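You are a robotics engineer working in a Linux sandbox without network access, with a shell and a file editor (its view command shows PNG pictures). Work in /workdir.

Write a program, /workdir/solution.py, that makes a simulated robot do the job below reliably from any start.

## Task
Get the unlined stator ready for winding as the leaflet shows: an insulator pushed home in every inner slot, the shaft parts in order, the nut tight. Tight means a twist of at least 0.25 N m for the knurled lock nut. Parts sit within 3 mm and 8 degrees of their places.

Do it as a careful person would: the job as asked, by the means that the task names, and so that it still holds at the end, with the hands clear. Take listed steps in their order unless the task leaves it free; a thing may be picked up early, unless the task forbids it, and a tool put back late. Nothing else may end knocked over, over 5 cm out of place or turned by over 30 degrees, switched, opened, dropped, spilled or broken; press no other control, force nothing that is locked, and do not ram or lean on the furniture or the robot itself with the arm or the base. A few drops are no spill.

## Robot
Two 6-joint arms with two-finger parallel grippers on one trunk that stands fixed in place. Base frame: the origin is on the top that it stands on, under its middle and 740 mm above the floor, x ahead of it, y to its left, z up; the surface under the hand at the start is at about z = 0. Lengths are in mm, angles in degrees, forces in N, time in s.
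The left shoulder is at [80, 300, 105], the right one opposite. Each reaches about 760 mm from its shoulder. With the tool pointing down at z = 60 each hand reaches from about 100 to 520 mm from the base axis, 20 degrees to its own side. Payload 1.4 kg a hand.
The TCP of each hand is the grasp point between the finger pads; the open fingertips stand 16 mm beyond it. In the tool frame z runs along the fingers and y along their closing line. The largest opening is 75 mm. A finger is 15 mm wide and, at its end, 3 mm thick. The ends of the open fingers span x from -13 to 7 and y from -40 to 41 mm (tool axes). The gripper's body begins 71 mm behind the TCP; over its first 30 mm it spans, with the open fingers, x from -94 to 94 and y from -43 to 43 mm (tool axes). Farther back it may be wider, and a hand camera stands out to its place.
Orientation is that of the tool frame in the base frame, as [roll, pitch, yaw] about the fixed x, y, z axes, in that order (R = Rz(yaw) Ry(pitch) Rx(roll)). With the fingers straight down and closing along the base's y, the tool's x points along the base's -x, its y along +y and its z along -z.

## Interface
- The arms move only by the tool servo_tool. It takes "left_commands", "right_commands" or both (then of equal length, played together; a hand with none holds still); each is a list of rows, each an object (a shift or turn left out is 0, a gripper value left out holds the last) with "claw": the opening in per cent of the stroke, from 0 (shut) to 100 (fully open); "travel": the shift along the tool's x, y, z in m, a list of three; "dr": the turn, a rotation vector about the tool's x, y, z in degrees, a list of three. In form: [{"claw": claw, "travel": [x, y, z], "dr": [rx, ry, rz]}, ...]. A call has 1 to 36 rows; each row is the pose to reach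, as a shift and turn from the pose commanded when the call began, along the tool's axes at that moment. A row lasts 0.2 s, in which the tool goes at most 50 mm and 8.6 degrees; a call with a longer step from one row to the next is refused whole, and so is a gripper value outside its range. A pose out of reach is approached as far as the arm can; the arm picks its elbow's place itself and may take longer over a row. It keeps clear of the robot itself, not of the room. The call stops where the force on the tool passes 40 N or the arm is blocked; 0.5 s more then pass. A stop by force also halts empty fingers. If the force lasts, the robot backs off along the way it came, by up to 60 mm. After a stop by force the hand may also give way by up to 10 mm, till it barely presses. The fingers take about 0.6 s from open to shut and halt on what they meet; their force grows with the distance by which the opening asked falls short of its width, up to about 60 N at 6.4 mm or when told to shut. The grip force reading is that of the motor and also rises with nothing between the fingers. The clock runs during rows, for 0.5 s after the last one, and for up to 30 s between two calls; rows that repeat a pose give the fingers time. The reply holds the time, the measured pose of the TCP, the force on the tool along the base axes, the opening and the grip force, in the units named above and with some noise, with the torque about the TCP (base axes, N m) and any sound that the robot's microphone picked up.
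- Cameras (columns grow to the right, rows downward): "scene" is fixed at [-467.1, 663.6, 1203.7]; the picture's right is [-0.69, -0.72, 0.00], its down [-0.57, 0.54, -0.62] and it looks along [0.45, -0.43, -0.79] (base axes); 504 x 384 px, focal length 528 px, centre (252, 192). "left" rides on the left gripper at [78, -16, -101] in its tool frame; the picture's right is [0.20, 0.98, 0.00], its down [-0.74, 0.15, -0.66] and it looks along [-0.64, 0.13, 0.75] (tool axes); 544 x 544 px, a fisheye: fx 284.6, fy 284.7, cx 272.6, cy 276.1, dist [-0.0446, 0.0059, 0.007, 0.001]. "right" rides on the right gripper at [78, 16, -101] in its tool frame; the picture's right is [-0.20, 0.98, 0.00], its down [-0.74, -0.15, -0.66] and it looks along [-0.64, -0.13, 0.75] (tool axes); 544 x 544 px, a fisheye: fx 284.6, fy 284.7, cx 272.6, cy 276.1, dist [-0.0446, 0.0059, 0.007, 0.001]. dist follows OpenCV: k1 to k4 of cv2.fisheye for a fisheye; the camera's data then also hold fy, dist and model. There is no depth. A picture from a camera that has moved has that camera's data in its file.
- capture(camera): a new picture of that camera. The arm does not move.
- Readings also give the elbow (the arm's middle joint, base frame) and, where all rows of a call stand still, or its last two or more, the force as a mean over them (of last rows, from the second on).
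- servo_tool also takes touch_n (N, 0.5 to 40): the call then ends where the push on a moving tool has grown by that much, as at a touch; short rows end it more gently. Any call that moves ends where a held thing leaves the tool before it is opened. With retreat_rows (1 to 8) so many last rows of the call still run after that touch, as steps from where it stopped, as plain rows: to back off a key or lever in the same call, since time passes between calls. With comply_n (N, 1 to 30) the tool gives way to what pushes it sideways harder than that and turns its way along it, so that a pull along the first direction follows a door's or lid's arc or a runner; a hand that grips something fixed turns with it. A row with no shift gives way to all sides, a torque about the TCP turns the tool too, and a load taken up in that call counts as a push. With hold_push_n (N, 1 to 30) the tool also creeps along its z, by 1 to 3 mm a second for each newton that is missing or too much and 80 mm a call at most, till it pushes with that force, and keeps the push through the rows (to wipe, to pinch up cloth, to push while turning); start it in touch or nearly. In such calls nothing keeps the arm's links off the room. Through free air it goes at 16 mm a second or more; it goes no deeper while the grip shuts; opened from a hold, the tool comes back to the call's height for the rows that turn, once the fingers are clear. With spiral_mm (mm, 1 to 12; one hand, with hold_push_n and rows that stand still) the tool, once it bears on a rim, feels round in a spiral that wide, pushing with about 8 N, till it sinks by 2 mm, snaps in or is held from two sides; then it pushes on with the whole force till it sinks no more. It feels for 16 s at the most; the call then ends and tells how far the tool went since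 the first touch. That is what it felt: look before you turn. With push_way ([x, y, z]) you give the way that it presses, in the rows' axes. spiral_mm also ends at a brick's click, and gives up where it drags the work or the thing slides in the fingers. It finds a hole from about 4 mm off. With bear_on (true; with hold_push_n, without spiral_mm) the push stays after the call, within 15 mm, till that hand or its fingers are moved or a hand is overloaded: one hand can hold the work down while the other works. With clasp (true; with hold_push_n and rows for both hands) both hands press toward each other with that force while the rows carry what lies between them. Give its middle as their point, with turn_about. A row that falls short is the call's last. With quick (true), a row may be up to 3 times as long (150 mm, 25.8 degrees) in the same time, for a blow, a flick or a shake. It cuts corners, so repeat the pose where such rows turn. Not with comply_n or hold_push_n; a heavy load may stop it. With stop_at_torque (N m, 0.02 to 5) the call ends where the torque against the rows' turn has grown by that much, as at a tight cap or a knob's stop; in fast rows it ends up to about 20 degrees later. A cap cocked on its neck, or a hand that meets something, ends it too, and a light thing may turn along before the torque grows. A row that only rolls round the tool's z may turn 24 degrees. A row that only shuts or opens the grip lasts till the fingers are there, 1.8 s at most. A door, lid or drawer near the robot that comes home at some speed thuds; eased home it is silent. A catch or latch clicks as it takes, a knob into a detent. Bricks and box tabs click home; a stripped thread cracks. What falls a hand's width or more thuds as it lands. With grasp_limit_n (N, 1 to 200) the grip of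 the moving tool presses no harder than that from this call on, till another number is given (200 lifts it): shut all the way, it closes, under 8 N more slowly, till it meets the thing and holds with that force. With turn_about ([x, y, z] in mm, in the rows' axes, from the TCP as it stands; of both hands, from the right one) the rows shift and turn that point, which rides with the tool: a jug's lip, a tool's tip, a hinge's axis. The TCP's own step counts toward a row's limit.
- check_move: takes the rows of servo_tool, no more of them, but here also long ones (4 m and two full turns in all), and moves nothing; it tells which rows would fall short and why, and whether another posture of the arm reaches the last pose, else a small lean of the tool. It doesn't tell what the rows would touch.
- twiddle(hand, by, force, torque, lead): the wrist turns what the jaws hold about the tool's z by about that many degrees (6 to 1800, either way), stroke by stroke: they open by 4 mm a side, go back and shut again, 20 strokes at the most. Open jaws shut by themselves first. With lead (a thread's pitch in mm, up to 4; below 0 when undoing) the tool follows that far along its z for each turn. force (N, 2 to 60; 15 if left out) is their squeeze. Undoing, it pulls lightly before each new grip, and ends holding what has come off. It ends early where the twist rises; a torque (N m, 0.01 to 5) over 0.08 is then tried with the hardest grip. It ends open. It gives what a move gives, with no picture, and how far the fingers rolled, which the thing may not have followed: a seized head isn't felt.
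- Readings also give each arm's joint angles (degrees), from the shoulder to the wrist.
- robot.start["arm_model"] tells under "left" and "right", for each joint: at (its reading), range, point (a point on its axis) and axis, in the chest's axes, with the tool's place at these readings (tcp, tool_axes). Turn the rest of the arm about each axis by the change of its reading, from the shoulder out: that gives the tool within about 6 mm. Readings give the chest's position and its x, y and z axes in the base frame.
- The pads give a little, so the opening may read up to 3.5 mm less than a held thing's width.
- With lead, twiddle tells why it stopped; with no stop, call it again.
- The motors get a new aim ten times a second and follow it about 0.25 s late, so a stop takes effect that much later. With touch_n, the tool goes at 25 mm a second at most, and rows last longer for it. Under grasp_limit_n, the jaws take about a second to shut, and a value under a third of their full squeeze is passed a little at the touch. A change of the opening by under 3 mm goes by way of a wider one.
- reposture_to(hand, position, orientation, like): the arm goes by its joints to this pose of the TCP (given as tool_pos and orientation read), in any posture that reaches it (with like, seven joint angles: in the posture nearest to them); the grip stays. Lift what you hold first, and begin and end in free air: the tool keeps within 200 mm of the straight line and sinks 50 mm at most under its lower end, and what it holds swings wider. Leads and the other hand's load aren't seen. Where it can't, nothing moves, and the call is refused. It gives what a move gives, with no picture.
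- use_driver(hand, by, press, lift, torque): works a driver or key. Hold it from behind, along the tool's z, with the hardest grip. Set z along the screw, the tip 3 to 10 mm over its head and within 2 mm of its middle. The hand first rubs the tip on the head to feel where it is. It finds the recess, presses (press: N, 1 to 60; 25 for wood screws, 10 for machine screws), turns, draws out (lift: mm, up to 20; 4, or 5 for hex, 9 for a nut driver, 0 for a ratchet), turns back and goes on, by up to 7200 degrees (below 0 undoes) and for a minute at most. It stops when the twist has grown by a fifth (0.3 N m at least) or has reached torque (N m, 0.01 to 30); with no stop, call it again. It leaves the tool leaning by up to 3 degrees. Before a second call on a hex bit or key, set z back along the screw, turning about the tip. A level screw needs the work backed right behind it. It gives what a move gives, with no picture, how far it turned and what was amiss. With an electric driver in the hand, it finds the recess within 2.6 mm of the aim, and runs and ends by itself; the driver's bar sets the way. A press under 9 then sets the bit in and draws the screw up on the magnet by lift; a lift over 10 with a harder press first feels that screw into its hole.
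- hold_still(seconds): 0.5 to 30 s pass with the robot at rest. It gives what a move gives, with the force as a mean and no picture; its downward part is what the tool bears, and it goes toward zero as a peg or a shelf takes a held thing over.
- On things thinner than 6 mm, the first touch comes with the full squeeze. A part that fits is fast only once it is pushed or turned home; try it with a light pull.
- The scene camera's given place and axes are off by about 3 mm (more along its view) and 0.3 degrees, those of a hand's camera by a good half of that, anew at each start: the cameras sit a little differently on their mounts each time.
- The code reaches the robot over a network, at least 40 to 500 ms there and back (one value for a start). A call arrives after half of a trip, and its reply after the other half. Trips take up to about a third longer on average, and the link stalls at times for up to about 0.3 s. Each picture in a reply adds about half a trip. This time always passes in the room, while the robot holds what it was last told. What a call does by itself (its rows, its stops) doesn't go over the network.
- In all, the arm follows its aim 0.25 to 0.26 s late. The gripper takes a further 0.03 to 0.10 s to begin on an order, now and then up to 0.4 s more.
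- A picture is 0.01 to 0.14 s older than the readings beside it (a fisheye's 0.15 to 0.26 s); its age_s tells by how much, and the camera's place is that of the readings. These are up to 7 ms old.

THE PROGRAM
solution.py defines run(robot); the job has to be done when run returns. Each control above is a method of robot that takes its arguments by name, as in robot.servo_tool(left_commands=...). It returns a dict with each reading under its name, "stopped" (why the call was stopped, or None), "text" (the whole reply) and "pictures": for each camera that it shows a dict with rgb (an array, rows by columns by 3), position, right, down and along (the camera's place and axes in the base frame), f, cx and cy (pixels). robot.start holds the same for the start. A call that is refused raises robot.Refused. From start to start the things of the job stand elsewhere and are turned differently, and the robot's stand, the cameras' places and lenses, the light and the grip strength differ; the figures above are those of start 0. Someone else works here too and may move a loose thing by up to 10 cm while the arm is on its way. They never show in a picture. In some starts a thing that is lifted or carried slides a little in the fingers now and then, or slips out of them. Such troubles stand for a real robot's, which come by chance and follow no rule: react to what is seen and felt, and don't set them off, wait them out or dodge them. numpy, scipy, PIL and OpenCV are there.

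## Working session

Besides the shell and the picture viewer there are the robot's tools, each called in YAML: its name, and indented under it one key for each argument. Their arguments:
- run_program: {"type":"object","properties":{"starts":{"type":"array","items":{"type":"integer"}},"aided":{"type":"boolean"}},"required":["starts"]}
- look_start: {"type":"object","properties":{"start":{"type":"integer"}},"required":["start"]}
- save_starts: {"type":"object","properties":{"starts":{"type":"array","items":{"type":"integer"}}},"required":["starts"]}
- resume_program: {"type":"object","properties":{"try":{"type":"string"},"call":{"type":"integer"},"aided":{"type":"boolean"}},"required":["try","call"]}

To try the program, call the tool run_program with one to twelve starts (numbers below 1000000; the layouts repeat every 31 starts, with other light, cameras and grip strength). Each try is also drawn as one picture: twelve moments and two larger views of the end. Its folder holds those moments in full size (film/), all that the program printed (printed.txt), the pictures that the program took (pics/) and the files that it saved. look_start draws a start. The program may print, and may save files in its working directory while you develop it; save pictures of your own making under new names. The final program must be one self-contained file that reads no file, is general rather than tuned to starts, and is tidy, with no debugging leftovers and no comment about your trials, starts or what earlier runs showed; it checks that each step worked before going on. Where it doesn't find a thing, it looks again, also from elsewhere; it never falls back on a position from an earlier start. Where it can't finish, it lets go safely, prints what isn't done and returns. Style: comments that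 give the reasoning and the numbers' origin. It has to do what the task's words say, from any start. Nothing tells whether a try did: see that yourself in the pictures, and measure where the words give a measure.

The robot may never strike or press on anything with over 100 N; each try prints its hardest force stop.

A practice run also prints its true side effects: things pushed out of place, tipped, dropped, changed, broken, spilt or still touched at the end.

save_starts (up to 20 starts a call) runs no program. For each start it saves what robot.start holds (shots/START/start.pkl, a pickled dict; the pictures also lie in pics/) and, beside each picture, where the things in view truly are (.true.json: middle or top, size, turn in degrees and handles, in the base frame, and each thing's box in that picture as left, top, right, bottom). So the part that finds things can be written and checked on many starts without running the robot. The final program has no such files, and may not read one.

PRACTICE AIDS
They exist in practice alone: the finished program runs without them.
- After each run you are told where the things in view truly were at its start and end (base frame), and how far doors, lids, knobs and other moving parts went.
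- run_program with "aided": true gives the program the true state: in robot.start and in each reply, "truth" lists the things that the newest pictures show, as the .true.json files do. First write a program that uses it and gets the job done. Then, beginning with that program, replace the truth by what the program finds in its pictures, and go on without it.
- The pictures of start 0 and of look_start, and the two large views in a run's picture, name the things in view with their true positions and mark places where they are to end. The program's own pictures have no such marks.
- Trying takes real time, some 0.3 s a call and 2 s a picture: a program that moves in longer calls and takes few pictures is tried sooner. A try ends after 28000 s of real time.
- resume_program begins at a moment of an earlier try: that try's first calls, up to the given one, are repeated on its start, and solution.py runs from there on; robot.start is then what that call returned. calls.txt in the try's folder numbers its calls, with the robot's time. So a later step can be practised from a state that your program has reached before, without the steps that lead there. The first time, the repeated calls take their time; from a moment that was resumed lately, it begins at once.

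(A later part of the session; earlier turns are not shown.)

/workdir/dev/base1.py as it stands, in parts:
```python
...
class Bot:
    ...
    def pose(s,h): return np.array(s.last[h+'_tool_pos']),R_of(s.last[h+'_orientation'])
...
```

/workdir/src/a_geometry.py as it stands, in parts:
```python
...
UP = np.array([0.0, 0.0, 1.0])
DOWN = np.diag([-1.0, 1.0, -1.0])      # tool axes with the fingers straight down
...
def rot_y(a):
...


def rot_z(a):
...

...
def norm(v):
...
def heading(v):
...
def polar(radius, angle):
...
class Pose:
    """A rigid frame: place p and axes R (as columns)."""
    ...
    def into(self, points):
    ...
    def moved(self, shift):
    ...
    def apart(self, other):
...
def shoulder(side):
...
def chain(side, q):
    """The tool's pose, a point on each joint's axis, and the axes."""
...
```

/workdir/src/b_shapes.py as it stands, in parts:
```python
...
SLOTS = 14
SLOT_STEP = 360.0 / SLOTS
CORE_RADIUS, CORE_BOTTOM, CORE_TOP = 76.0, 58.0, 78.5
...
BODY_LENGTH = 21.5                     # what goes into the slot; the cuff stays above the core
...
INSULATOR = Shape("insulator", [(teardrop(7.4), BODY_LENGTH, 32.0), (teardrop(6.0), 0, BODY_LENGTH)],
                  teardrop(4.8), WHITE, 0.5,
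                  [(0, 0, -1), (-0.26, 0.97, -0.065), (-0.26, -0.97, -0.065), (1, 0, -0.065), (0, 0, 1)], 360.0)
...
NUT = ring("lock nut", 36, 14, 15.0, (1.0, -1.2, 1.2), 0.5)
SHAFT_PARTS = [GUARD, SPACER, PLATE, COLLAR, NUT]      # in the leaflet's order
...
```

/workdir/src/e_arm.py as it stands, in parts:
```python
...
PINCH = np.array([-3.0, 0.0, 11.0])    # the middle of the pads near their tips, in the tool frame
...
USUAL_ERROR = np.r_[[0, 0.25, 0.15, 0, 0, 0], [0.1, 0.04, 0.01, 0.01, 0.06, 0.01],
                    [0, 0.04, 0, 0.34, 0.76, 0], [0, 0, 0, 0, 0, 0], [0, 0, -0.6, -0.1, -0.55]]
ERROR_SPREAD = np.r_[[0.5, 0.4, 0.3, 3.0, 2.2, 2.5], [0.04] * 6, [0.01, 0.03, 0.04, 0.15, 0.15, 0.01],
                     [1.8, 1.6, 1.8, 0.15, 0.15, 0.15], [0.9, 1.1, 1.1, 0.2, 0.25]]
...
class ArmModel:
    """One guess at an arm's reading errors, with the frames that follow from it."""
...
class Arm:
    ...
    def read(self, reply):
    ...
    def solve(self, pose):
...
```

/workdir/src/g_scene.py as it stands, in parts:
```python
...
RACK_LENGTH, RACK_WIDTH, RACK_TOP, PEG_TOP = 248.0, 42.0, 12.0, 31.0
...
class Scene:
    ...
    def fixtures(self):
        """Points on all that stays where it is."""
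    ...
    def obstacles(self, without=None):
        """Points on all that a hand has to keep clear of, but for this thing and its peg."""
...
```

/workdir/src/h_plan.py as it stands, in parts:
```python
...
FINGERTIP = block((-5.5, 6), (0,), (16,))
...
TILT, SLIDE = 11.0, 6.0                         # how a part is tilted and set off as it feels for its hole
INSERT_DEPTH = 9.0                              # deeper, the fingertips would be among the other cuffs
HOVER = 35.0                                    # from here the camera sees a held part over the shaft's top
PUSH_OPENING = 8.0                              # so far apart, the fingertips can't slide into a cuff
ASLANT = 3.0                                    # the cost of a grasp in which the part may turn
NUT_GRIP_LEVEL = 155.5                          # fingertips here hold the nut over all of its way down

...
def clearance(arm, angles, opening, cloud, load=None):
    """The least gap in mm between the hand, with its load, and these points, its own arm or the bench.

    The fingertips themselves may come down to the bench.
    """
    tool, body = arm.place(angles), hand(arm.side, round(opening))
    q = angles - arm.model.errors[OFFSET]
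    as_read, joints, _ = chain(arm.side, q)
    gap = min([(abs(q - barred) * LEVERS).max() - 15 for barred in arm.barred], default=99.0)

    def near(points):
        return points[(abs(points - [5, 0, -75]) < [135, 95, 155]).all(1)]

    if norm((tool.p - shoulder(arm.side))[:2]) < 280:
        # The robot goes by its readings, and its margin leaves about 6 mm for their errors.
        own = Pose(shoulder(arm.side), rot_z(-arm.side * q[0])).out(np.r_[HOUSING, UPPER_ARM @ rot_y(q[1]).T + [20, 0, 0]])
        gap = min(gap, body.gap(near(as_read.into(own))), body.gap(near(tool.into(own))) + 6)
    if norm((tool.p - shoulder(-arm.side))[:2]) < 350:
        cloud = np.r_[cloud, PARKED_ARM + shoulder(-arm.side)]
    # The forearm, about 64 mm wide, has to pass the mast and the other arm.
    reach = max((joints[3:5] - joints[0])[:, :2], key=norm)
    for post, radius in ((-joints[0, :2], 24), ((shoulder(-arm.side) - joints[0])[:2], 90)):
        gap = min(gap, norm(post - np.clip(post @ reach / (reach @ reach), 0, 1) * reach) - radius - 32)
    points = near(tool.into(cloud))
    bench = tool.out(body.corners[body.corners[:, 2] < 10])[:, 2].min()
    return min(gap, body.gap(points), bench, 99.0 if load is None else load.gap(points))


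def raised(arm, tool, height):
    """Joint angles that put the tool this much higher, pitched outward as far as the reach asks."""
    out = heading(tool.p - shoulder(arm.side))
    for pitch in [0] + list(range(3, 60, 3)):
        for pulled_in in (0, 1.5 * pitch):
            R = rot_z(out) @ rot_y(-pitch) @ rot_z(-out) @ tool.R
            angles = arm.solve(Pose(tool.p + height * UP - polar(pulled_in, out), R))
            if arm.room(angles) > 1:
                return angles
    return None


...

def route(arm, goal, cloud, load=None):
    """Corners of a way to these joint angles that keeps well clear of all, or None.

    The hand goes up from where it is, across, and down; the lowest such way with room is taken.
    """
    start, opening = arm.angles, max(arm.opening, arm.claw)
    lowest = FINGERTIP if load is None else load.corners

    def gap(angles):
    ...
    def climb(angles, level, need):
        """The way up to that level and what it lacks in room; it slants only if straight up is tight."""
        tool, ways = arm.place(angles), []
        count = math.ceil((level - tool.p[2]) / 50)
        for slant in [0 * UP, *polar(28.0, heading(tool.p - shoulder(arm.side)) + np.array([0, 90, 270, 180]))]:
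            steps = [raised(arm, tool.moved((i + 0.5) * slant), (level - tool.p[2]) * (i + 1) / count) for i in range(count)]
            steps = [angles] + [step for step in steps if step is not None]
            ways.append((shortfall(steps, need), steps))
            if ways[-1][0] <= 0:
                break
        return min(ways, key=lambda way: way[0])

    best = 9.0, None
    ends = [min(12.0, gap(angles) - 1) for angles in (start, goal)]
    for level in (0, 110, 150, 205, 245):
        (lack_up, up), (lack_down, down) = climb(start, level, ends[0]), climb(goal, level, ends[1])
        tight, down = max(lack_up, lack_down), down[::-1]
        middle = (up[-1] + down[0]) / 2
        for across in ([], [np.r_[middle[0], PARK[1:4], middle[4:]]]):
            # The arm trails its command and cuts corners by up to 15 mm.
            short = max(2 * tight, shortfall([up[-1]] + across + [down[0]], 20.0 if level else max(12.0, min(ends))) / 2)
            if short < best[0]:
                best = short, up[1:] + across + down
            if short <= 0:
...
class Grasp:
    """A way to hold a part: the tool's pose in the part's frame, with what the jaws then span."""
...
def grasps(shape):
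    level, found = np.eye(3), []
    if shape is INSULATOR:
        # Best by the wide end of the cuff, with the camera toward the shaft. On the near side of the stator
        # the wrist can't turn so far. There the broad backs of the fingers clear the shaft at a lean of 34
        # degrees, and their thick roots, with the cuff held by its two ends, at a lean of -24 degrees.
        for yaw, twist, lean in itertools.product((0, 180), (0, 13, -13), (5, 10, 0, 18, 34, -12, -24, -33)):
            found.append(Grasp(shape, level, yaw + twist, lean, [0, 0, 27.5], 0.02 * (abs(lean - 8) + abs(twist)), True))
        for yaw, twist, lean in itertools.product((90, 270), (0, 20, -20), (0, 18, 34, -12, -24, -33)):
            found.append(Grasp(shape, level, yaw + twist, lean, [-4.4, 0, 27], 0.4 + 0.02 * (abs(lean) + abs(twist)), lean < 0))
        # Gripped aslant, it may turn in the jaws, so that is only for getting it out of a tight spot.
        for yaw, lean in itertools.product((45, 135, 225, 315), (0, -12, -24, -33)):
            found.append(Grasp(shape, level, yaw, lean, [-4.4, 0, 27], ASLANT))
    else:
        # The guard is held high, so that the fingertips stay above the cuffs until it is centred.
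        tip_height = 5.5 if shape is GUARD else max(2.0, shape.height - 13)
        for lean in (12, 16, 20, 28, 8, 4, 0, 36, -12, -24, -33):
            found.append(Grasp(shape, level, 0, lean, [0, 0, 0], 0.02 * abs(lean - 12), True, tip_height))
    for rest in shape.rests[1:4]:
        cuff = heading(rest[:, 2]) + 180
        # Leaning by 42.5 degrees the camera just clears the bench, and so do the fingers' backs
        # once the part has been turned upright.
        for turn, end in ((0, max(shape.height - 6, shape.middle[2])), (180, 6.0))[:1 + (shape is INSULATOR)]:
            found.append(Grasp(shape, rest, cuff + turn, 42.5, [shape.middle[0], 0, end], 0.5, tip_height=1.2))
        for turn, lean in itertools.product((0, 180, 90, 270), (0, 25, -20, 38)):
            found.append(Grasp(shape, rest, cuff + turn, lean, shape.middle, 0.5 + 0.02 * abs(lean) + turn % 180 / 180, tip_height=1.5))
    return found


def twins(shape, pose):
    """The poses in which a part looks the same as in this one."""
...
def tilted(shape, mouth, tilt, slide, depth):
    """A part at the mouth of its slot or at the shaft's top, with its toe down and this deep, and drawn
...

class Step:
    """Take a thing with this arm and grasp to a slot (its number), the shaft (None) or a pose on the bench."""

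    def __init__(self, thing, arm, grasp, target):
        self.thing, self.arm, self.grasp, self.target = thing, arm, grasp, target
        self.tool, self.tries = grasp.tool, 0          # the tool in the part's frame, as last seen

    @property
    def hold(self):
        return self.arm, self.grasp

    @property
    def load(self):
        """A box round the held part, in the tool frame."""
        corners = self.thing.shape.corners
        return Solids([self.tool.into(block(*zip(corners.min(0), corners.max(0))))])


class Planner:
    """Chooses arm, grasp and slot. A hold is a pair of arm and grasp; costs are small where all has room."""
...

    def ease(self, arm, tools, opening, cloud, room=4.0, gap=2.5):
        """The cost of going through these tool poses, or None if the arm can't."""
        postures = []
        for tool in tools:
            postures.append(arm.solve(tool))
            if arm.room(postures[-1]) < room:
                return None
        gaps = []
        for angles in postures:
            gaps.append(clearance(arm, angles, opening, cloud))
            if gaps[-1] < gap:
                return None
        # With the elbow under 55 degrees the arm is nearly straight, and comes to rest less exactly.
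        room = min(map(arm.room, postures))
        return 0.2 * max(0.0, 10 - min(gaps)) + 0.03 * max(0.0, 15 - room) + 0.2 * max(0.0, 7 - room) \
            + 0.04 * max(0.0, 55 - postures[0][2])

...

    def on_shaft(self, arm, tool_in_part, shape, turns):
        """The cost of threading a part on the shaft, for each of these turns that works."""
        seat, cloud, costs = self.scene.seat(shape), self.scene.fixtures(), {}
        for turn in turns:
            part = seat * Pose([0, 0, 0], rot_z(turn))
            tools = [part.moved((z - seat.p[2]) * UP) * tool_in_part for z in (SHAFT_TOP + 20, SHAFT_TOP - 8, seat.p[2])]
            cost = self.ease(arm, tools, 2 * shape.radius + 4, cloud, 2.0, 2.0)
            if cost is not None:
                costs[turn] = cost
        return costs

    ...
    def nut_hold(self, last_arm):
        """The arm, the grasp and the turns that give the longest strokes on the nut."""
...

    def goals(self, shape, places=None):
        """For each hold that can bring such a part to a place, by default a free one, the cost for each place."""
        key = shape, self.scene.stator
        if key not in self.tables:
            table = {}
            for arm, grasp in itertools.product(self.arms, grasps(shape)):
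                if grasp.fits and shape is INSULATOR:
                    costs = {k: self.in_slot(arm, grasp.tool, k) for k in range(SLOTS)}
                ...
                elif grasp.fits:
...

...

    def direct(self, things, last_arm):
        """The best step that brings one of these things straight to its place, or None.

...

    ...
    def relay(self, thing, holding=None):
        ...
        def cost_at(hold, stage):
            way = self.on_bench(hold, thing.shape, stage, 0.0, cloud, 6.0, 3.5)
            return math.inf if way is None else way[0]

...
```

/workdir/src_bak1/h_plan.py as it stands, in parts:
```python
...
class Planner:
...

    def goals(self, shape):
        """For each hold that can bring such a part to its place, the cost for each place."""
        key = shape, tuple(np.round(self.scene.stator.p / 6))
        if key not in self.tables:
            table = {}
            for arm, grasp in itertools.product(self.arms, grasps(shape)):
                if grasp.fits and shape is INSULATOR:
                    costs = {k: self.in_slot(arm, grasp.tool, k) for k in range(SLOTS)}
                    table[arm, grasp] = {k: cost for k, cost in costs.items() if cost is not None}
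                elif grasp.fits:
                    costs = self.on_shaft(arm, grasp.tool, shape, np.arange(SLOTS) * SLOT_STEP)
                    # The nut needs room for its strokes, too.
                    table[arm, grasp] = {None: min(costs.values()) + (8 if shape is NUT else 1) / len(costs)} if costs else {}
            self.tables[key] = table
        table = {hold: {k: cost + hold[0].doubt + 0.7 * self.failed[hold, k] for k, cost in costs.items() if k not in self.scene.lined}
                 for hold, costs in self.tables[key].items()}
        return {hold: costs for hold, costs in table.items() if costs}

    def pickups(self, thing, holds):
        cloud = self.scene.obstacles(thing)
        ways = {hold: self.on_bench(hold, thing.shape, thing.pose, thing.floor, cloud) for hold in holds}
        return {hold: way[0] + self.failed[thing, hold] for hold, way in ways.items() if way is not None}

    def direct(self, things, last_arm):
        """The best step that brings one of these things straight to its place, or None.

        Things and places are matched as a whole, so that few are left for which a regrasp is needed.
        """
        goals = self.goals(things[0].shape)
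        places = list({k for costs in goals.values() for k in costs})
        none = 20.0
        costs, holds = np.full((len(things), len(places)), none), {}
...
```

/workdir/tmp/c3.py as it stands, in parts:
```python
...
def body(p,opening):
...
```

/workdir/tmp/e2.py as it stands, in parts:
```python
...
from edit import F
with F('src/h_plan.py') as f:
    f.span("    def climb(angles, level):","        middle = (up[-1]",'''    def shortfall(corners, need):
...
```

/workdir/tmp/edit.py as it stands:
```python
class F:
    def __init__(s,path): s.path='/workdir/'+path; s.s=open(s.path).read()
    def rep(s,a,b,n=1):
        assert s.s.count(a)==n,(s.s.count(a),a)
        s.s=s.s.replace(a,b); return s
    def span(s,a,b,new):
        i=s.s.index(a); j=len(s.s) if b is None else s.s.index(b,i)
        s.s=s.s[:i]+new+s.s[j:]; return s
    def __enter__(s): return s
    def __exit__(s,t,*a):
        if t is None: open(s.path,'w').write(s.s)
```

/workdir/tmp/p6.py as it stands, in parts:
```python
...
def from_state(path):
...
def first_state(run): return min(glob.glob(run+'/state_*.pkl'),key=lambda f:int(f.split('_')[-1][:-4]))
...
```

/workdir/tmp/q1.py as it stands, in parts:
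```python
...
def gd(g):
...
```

```bash
cd /workdir; export OMP_NUM_THREADS=1; rm -rf src_bak3; cp -r src src_bak3; cat > tmp/e1.py <<'E'
import sys; sys.path.insert(0,'tmp')
from edit import F
with F('src/h_plan.py') as f:
    f.rep('''ASLANT = 3.0                                    # the cost of a grasp in which the part may turn
''','''ASLANT = 5.0                                    # the cost of a grasp in which the part may turn
''')
    f.rep('''        gap = min(gap, body.gap(near(as_read.into(own))), body.gap(near(tool.into(own))) + 6)''',
          '''        gap = min(gap, body.gap(near(as_read.into(own))) - 2, body.gap(near(tool.into(own))) + 6)''')
    f.span('def raised(arm, tool, height):','def route(', '''def raised(arm, tool, height=0.0):
    """Joint angles that put the tool this much higher, pitched outward as far as the reach asks."""
    out = heading(tool.p - shoulder(arm.side))
    for pitch in range(0, 60, 3):
        for pulled_in in (0, 1.5 * pitch):
            R = rot_z(out) @ rot_y(-pitch) @ rot_z(-out) @ tool.R
            angles = arm.solve(Pose(tool.p + height * UP - polar(pulled_in, out), R))
            if arm.room(angles) > 1:
                return angles
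    return None


def overlook(arm, above, opening, cloud):
    """Joint angles near this pose from which the camera looks down on the part, as steeply as there is room."""
    lean = math.degrees(math.asin(-above.R[2, 0]))
    for back in np.arange(lean - 10, 0, -8):
        angles = raised(arm, above * Pose(PINCH, rot_y(back)) * Pose(-PINCH))
        if angles is not None and clearance(arm, angles, opening, cloud) > 12:
            return angles
    return raised(arm, above)


''')
    f.rep('''        for slant in [0 * UP, *polar(28.0, heading(tool.p - shoulder(arm.side)) + np.array([0, 90, 270, 180]))]:''',
          '''        for slant in [0 * UP, *polar(30.0, heading(tool.p - shoulder(arm.side)) + np.array([0, 60, 300, 120, 240, 180]))]:''')
    f.rep('''    for level in (0, 110, 150, 205, 245):
''','''    for level in (0, 110, 150, 205, 245) if ends[1] > -4 else ():
''')
    f.rep('''            found.append(Grasp(shape, level, yaw + twist, lean, [0, 0, 27.5], 0.02 * (abs(lean - 8) + abs(twist)), True))
        for yaw, twist, lean in itertools.product((90, 270), (0, 20, -20), (0, 18, 34, -12, -24, -33)):
            found.append(Grasp(shape, level, yaw + twist, lean, [-4.4, 0, 27], 0.4 + 0.02 * (abs(lean) + abs(twist)), lean < 0))
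''','''            found.append(Grasp(shape, level, yaw + twist, lean, [0, 0, 27.5], 0.02 * (abs(lean - 8) + abs(twist)), True))
        # Between two round ends, a cuff that isn't square to the jaws may be squeezed out.
        for yaw, twist, lean in itertools.product((90, 270), (0, 18, -18), (0, 18, 34, -12, -24, -33)):
            found.append(Grasp(shape, level, yaw + twist, lean, [-4.4, 0, 27], 0.6 + 0.02 * abs(lean) + abs(twist) / 6, lean < 0))
''')
    f.rep('(5, 10, 0, 18, 34, -12, -24, -33)):','(5, 8, 11, 0, 18, 34, -12, -24, -33)):')
    f.span('    def ease(self, arm, tools','    def on_shaft(', '''    def ease(self, arm, tools, opening, cloud, room=4.0, gap=2.5, above=None):
        """The cost of going through these tool poses, or None if the arm can't.

        above is one more, which the tool need not keep to where the reach asks it to pitch.
        """
        postures = []
        for tool in tools:
            postures.append(arm.solve(tool))
            if arm.room(postures[-1]) < room:
                return None
        gaps, room = [], min(map(arm.room, postures))
        for angles in itertools.chain(postures, (raised(arm, tool) for tool in [above] if tool)):
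            gaps.append(-99.0 if angles is None else clearance(arm, angles, opening, cloud))
            if gaps[-1] < gap:
                return None
        # Costs rise ever more steeply as the gap or a joint's room runs out. With the elbow under
        # 55 degrees the arm is nearly straight, and comes to rest less exactly.
        return np.interp(min(gaps), (-3, 3, 10), (5, 1.4, 0)) + np.interp(room, (0, 2.5, 7, 15), (3, 1.3, 0.25, 0)) \\
            + 0.04 * max(0.0, 55 - postures[0][2])

    def ways_out(self, arm, shape, pose, floor):
        """The ways to lift a part, each as the shifts to two points on it: straight up, or aslant
        from under the stator's rim or the arm's shoulder. Off a rack's peg it has to start straight."""
        off, own = (pose.out(shape.middle)[:2] - centre[:2] for centre in (self.scene.stator.p, shoulder(arm.side)))
        under = floor == 0 and norm(off) < CORE_RADIUS + shape.radius + 14
        slants = [0 * UP] * (not under) + [polar(16.0, heading(away)) for away in (off, own) if norm(away) < 200]
        return [(24 * UP + slant * (floor != RACK_TOP), 45 * UP + slant * (1 + (floor != RACK_TOP))) for slant in slants]

    def on_bench(self, hold, shape, pose, floor, cloud, room=3.0, gap=2.5):
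        """The cheapest Approach for a hold to take up or put down a resting part, or None."""
        (arm, grasp), options = hold, []
        for twin in twins(shape, pose):
            tool = twin * grasp.tool
            # The jaws have to close level, on a hand that leans by 45 degrees at most.
            if abs(tool.R[2, 1]) < 0.09 and tool.R[2, 2] < -0.7 and tool.out(FINGERTIP)[:, 2].min() > floor - 1 \\
                    and (least := self.ease(arm, [tool], grasp.opening, cloud, room, gap)) is not None:
                for near, far in self.ways_out(arm, shape, pose, floor):
                    cost = self.ease(arm, [tool, tool.moved(near)], grasp.opening, cloud, room, gap, tool.moved(far))
                    if cost is not None:
                        options.append(Approach(cost + grasp.cost + 0.01 * norm(far[:2]), tool, near, far))
                        if cost < least + 0.3:
                            break
        return min(options, key=lambda option: option.cost, default=None)

    def in_slot(self, arm, tool_in_part, k):
        slot = self.scene.slot(k)
        parts = [tilted(INSULATOR, slot, *way) for way in ((TILT, 0, 3), (0, 0, INSERT_DEPTH + 2), (0, 0, 2), (TILT, SLIDE, -12))]
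        return self.ease(arm, [part * tool_in_part for part in parts], 22, self.scene.fixtures(), 1.0, 1.5,
                         slot.moved(HOVER * UP) * tool_in_part)

    def push_hold(self, k, last_arm):
        """The arm, and the tool's pose in the slot's frame, with the fingertips on the wide end of a seated cuff.

        The hand stays nearly upright, as a tip that leans would wedge in the bore.
        """
        slot, cloud, options = self.scene.slot(k), self.scene.fixtures(), []
        for yaw, lean in itertools.product(range(0, 360, 15), (0, 6, 12, -6, -12, 18)):
            R = rot_z(yaw) @ rot_y(-lean) @ DOWN
            tips = FINGERTIP @ R.T
            home = Pose([-1 - tips[:, 0].mean(), -tips[:, 1].mean(), INSULATOR.height - BODY_LENGTH - tips[:, 2].min()], R)
            options += [(lean ** 2 / 180 + 0.01 * (slot * home).apart(arm.tool)[1] + 3 * (arm is not last_arm), arm, home)
                        for arm in self.arms]
        best = math.inf, None, None
        for cost, arm, home in sorted(options, key=lambda option: option[0]):
            if cost < best[0]:
                low, high, above = ((slot * home).moved(h * UP) for h in (-2, 20, HOVER))
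                ease = self.ease(arm, [low, high], PUSH_OPENING, cloud, 1.0, 2.0, above)
                if ease is not None and cost + ease < best[0]:
                    best = cost + ease, arm, home
        return best[1:]

''')
    f.rep('''class Step:
''','''# The tool's pose on a resting part, and the shifts to a near and a far point of the way there and back.
Approach = collections.namedtuple("Approach", "cost tool near far")


class Step:
''')
    f.span('''    def goals(self, shape, places=None):''','''    def direct(''','''    def goals(self, shape):
        """For each hold that can bring such a part to a free place, the cost for each place.

        A hold that suits a place much worse than the best one does is left out, as a regrasp is safer.
        """
        key = shape, self.scene.stator
        if key not in self.tables:
            table = {}
            for arm, grasp in itertools.product(self.arms, grasps(shape)):
                if grasp.fits and shape is INSULATOR:
                    table |= {((arm, grasp), k): self.in_slot(arm, grasp.tool, k) for k in range(SLOTS)}
                elif grasp.fits and (costs := self.on_shaft(arm, grasp.tool, shape, np.arange(SLOTS) * SLOT_STEP)):
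                    # The nut needs room for its strokes, too.
                    table[(arm, grasp), None] = min(costs.values()) + (8 if shape is NUT else 1) / len(costs)
            self.tables[key] = {way: cost for way, cost in table.items() if cost is not None}
        goals = collections.defaultdict(dict)
        for place in {None, *range(SLOTS)} - self.scene.lined:
            costs = {hold: cost + self.failed[hold, k] for (hold, k), cost in self.tables[key].items() if k == place}
            least = min((cost + hold[1].cost for hold, cost in costs.items()), default=0.0)
            for hold, cost in costs.items():
                if cost + hold[1].cost < least + 2.5 + 2 * self.daring:
                    goals[hold][place] = cost
        return goals

    def pickups(self, thing, holds):
        cloud = self.scene.obstacles(thing)
        ways = {hold: self.on_bench(hold, thing.shape, thing.pose, thing.floor, cloud, 3.0, 2.5 - self.daring) for hold in holds}
        return {hold: way.cost + 1.5 * self.failed[thing, hold] for hold, way in ways.items()
                if way is not None and self.failed[thing, hold] < 3}

''')
    f.rep("return math.inf if way is None else way[0]","return math.inf if way is None else way.cost")
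E
python3 tmp/e1.py; cat > tmp/mc1.py <<'E'
exec(open('tmp/q1.py').read())
runs={}
for r in sorted(glob.glob('runs/0[23]*')):
    if glob.glob(r+'/state_*'): runs[int(r.split('start')[1])%31]=r
if __name__=='__main__':
  rng=np.random.default_rng(int(sys.argv[1]))
  for lay in sorted(runs)[int(sys.argv[1])%2::2]:
    arms,sc=from_state(first_state(runs[lay])); out=[]
    for trial in range(4):
        for a in arms:
            e=USUAL_ERROR+ERROR_SPREAD*np.clip(rng.normal(size=29),-2,2)
            if trial==0: e[3]=-6
            if trial==1: e[3]=6
            a.model=ArmModel(a.side,e)
        pl=Planner(sc,arms); G=pl.goals(INSULATOR)
        best={k:min([(c[k]+h[1].cost,gd(h[1])) for h,c in G.items() if k in c],default=(99,'')) for k in range(14)}
        nop=[k for k in range(14) if pl.push_hold(k,arms[0])[0] is None]
        sh=[s.name[:3] for s in SHAFT_PARTS if not pl.goals(s)]
        out.append(' '.join('%d:%.1f(%s)'%(k,c,g) for k,(c,g) in best.items() if c>3.3)+(' NOPUSH%s'%nop if nop else '')+(' NOSHAFT%s'%sh if sh else '')+' n%d'%len(pl.nut_hold(arms[0])[2]))
    print(lay,sc.stator.p[:2].round(),len(arms),' | '.join(out),flush=True)
E
(python3 tmp/mc1.py 0 > tmp/mc_a.txt 2>&1 & python3 tmp/mc1.py 1 > tmp/mc_b.txt 2>&1; wait); cat tmp/mc_a.txt tmp/mc_b.txt | cut -c1-260
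```

```text
0 [285.  90.] 2  n22 |  n33 |  n28 |  n26
3 [285. 190.] 2  n21 |  n30 |  n34 |  n25
5 [286. -10.] 2  n22 |  n26 |  n23 |  n23
7 [285.  40.] 2  n22 |  n27 |  n22 |  n24
9 [284. 189.] 2  n22 |  n32 |  n24 |  n28
12 [ 285. -109.] 2  n22 |  n33 |  n27 |  n26
16 [235. -60.] 1  n23 |  n34 |  n25 |  n25
19 [285.  90.] 2  n22 |  n32 |  n24 |  n22
22 [285.  89.] 2  n22 |  n33 |  n25 |  n22
29 [284.  91.] 2  n23 |  n34 |  n23 |  n24
1 [286.  40.] 2  n22 |  n28 |  n25 |  n24
4 [235. 139.] 2  n20 |  n30 |  n21 |  n23
6 [286. -11.] 2  n22 |  n26 |  n22 |  n24
8 [285.  40.] 2  n22 |  n30 |  n23 |  n23
10 [286. -11.] 2  n22 |  n25 |  n24 |  n25
14 [286.  90.] 2  n22 |  n32 |  n24 |  n31
17 [285. 289.] 2  n21 |  n28 |  n24 |  n22
21 [286. -10.] 2  n22 |  n26 |  n25 |  n25
25 [285. 389.] 1  n20 |  n32 |  n23 |  n24
```

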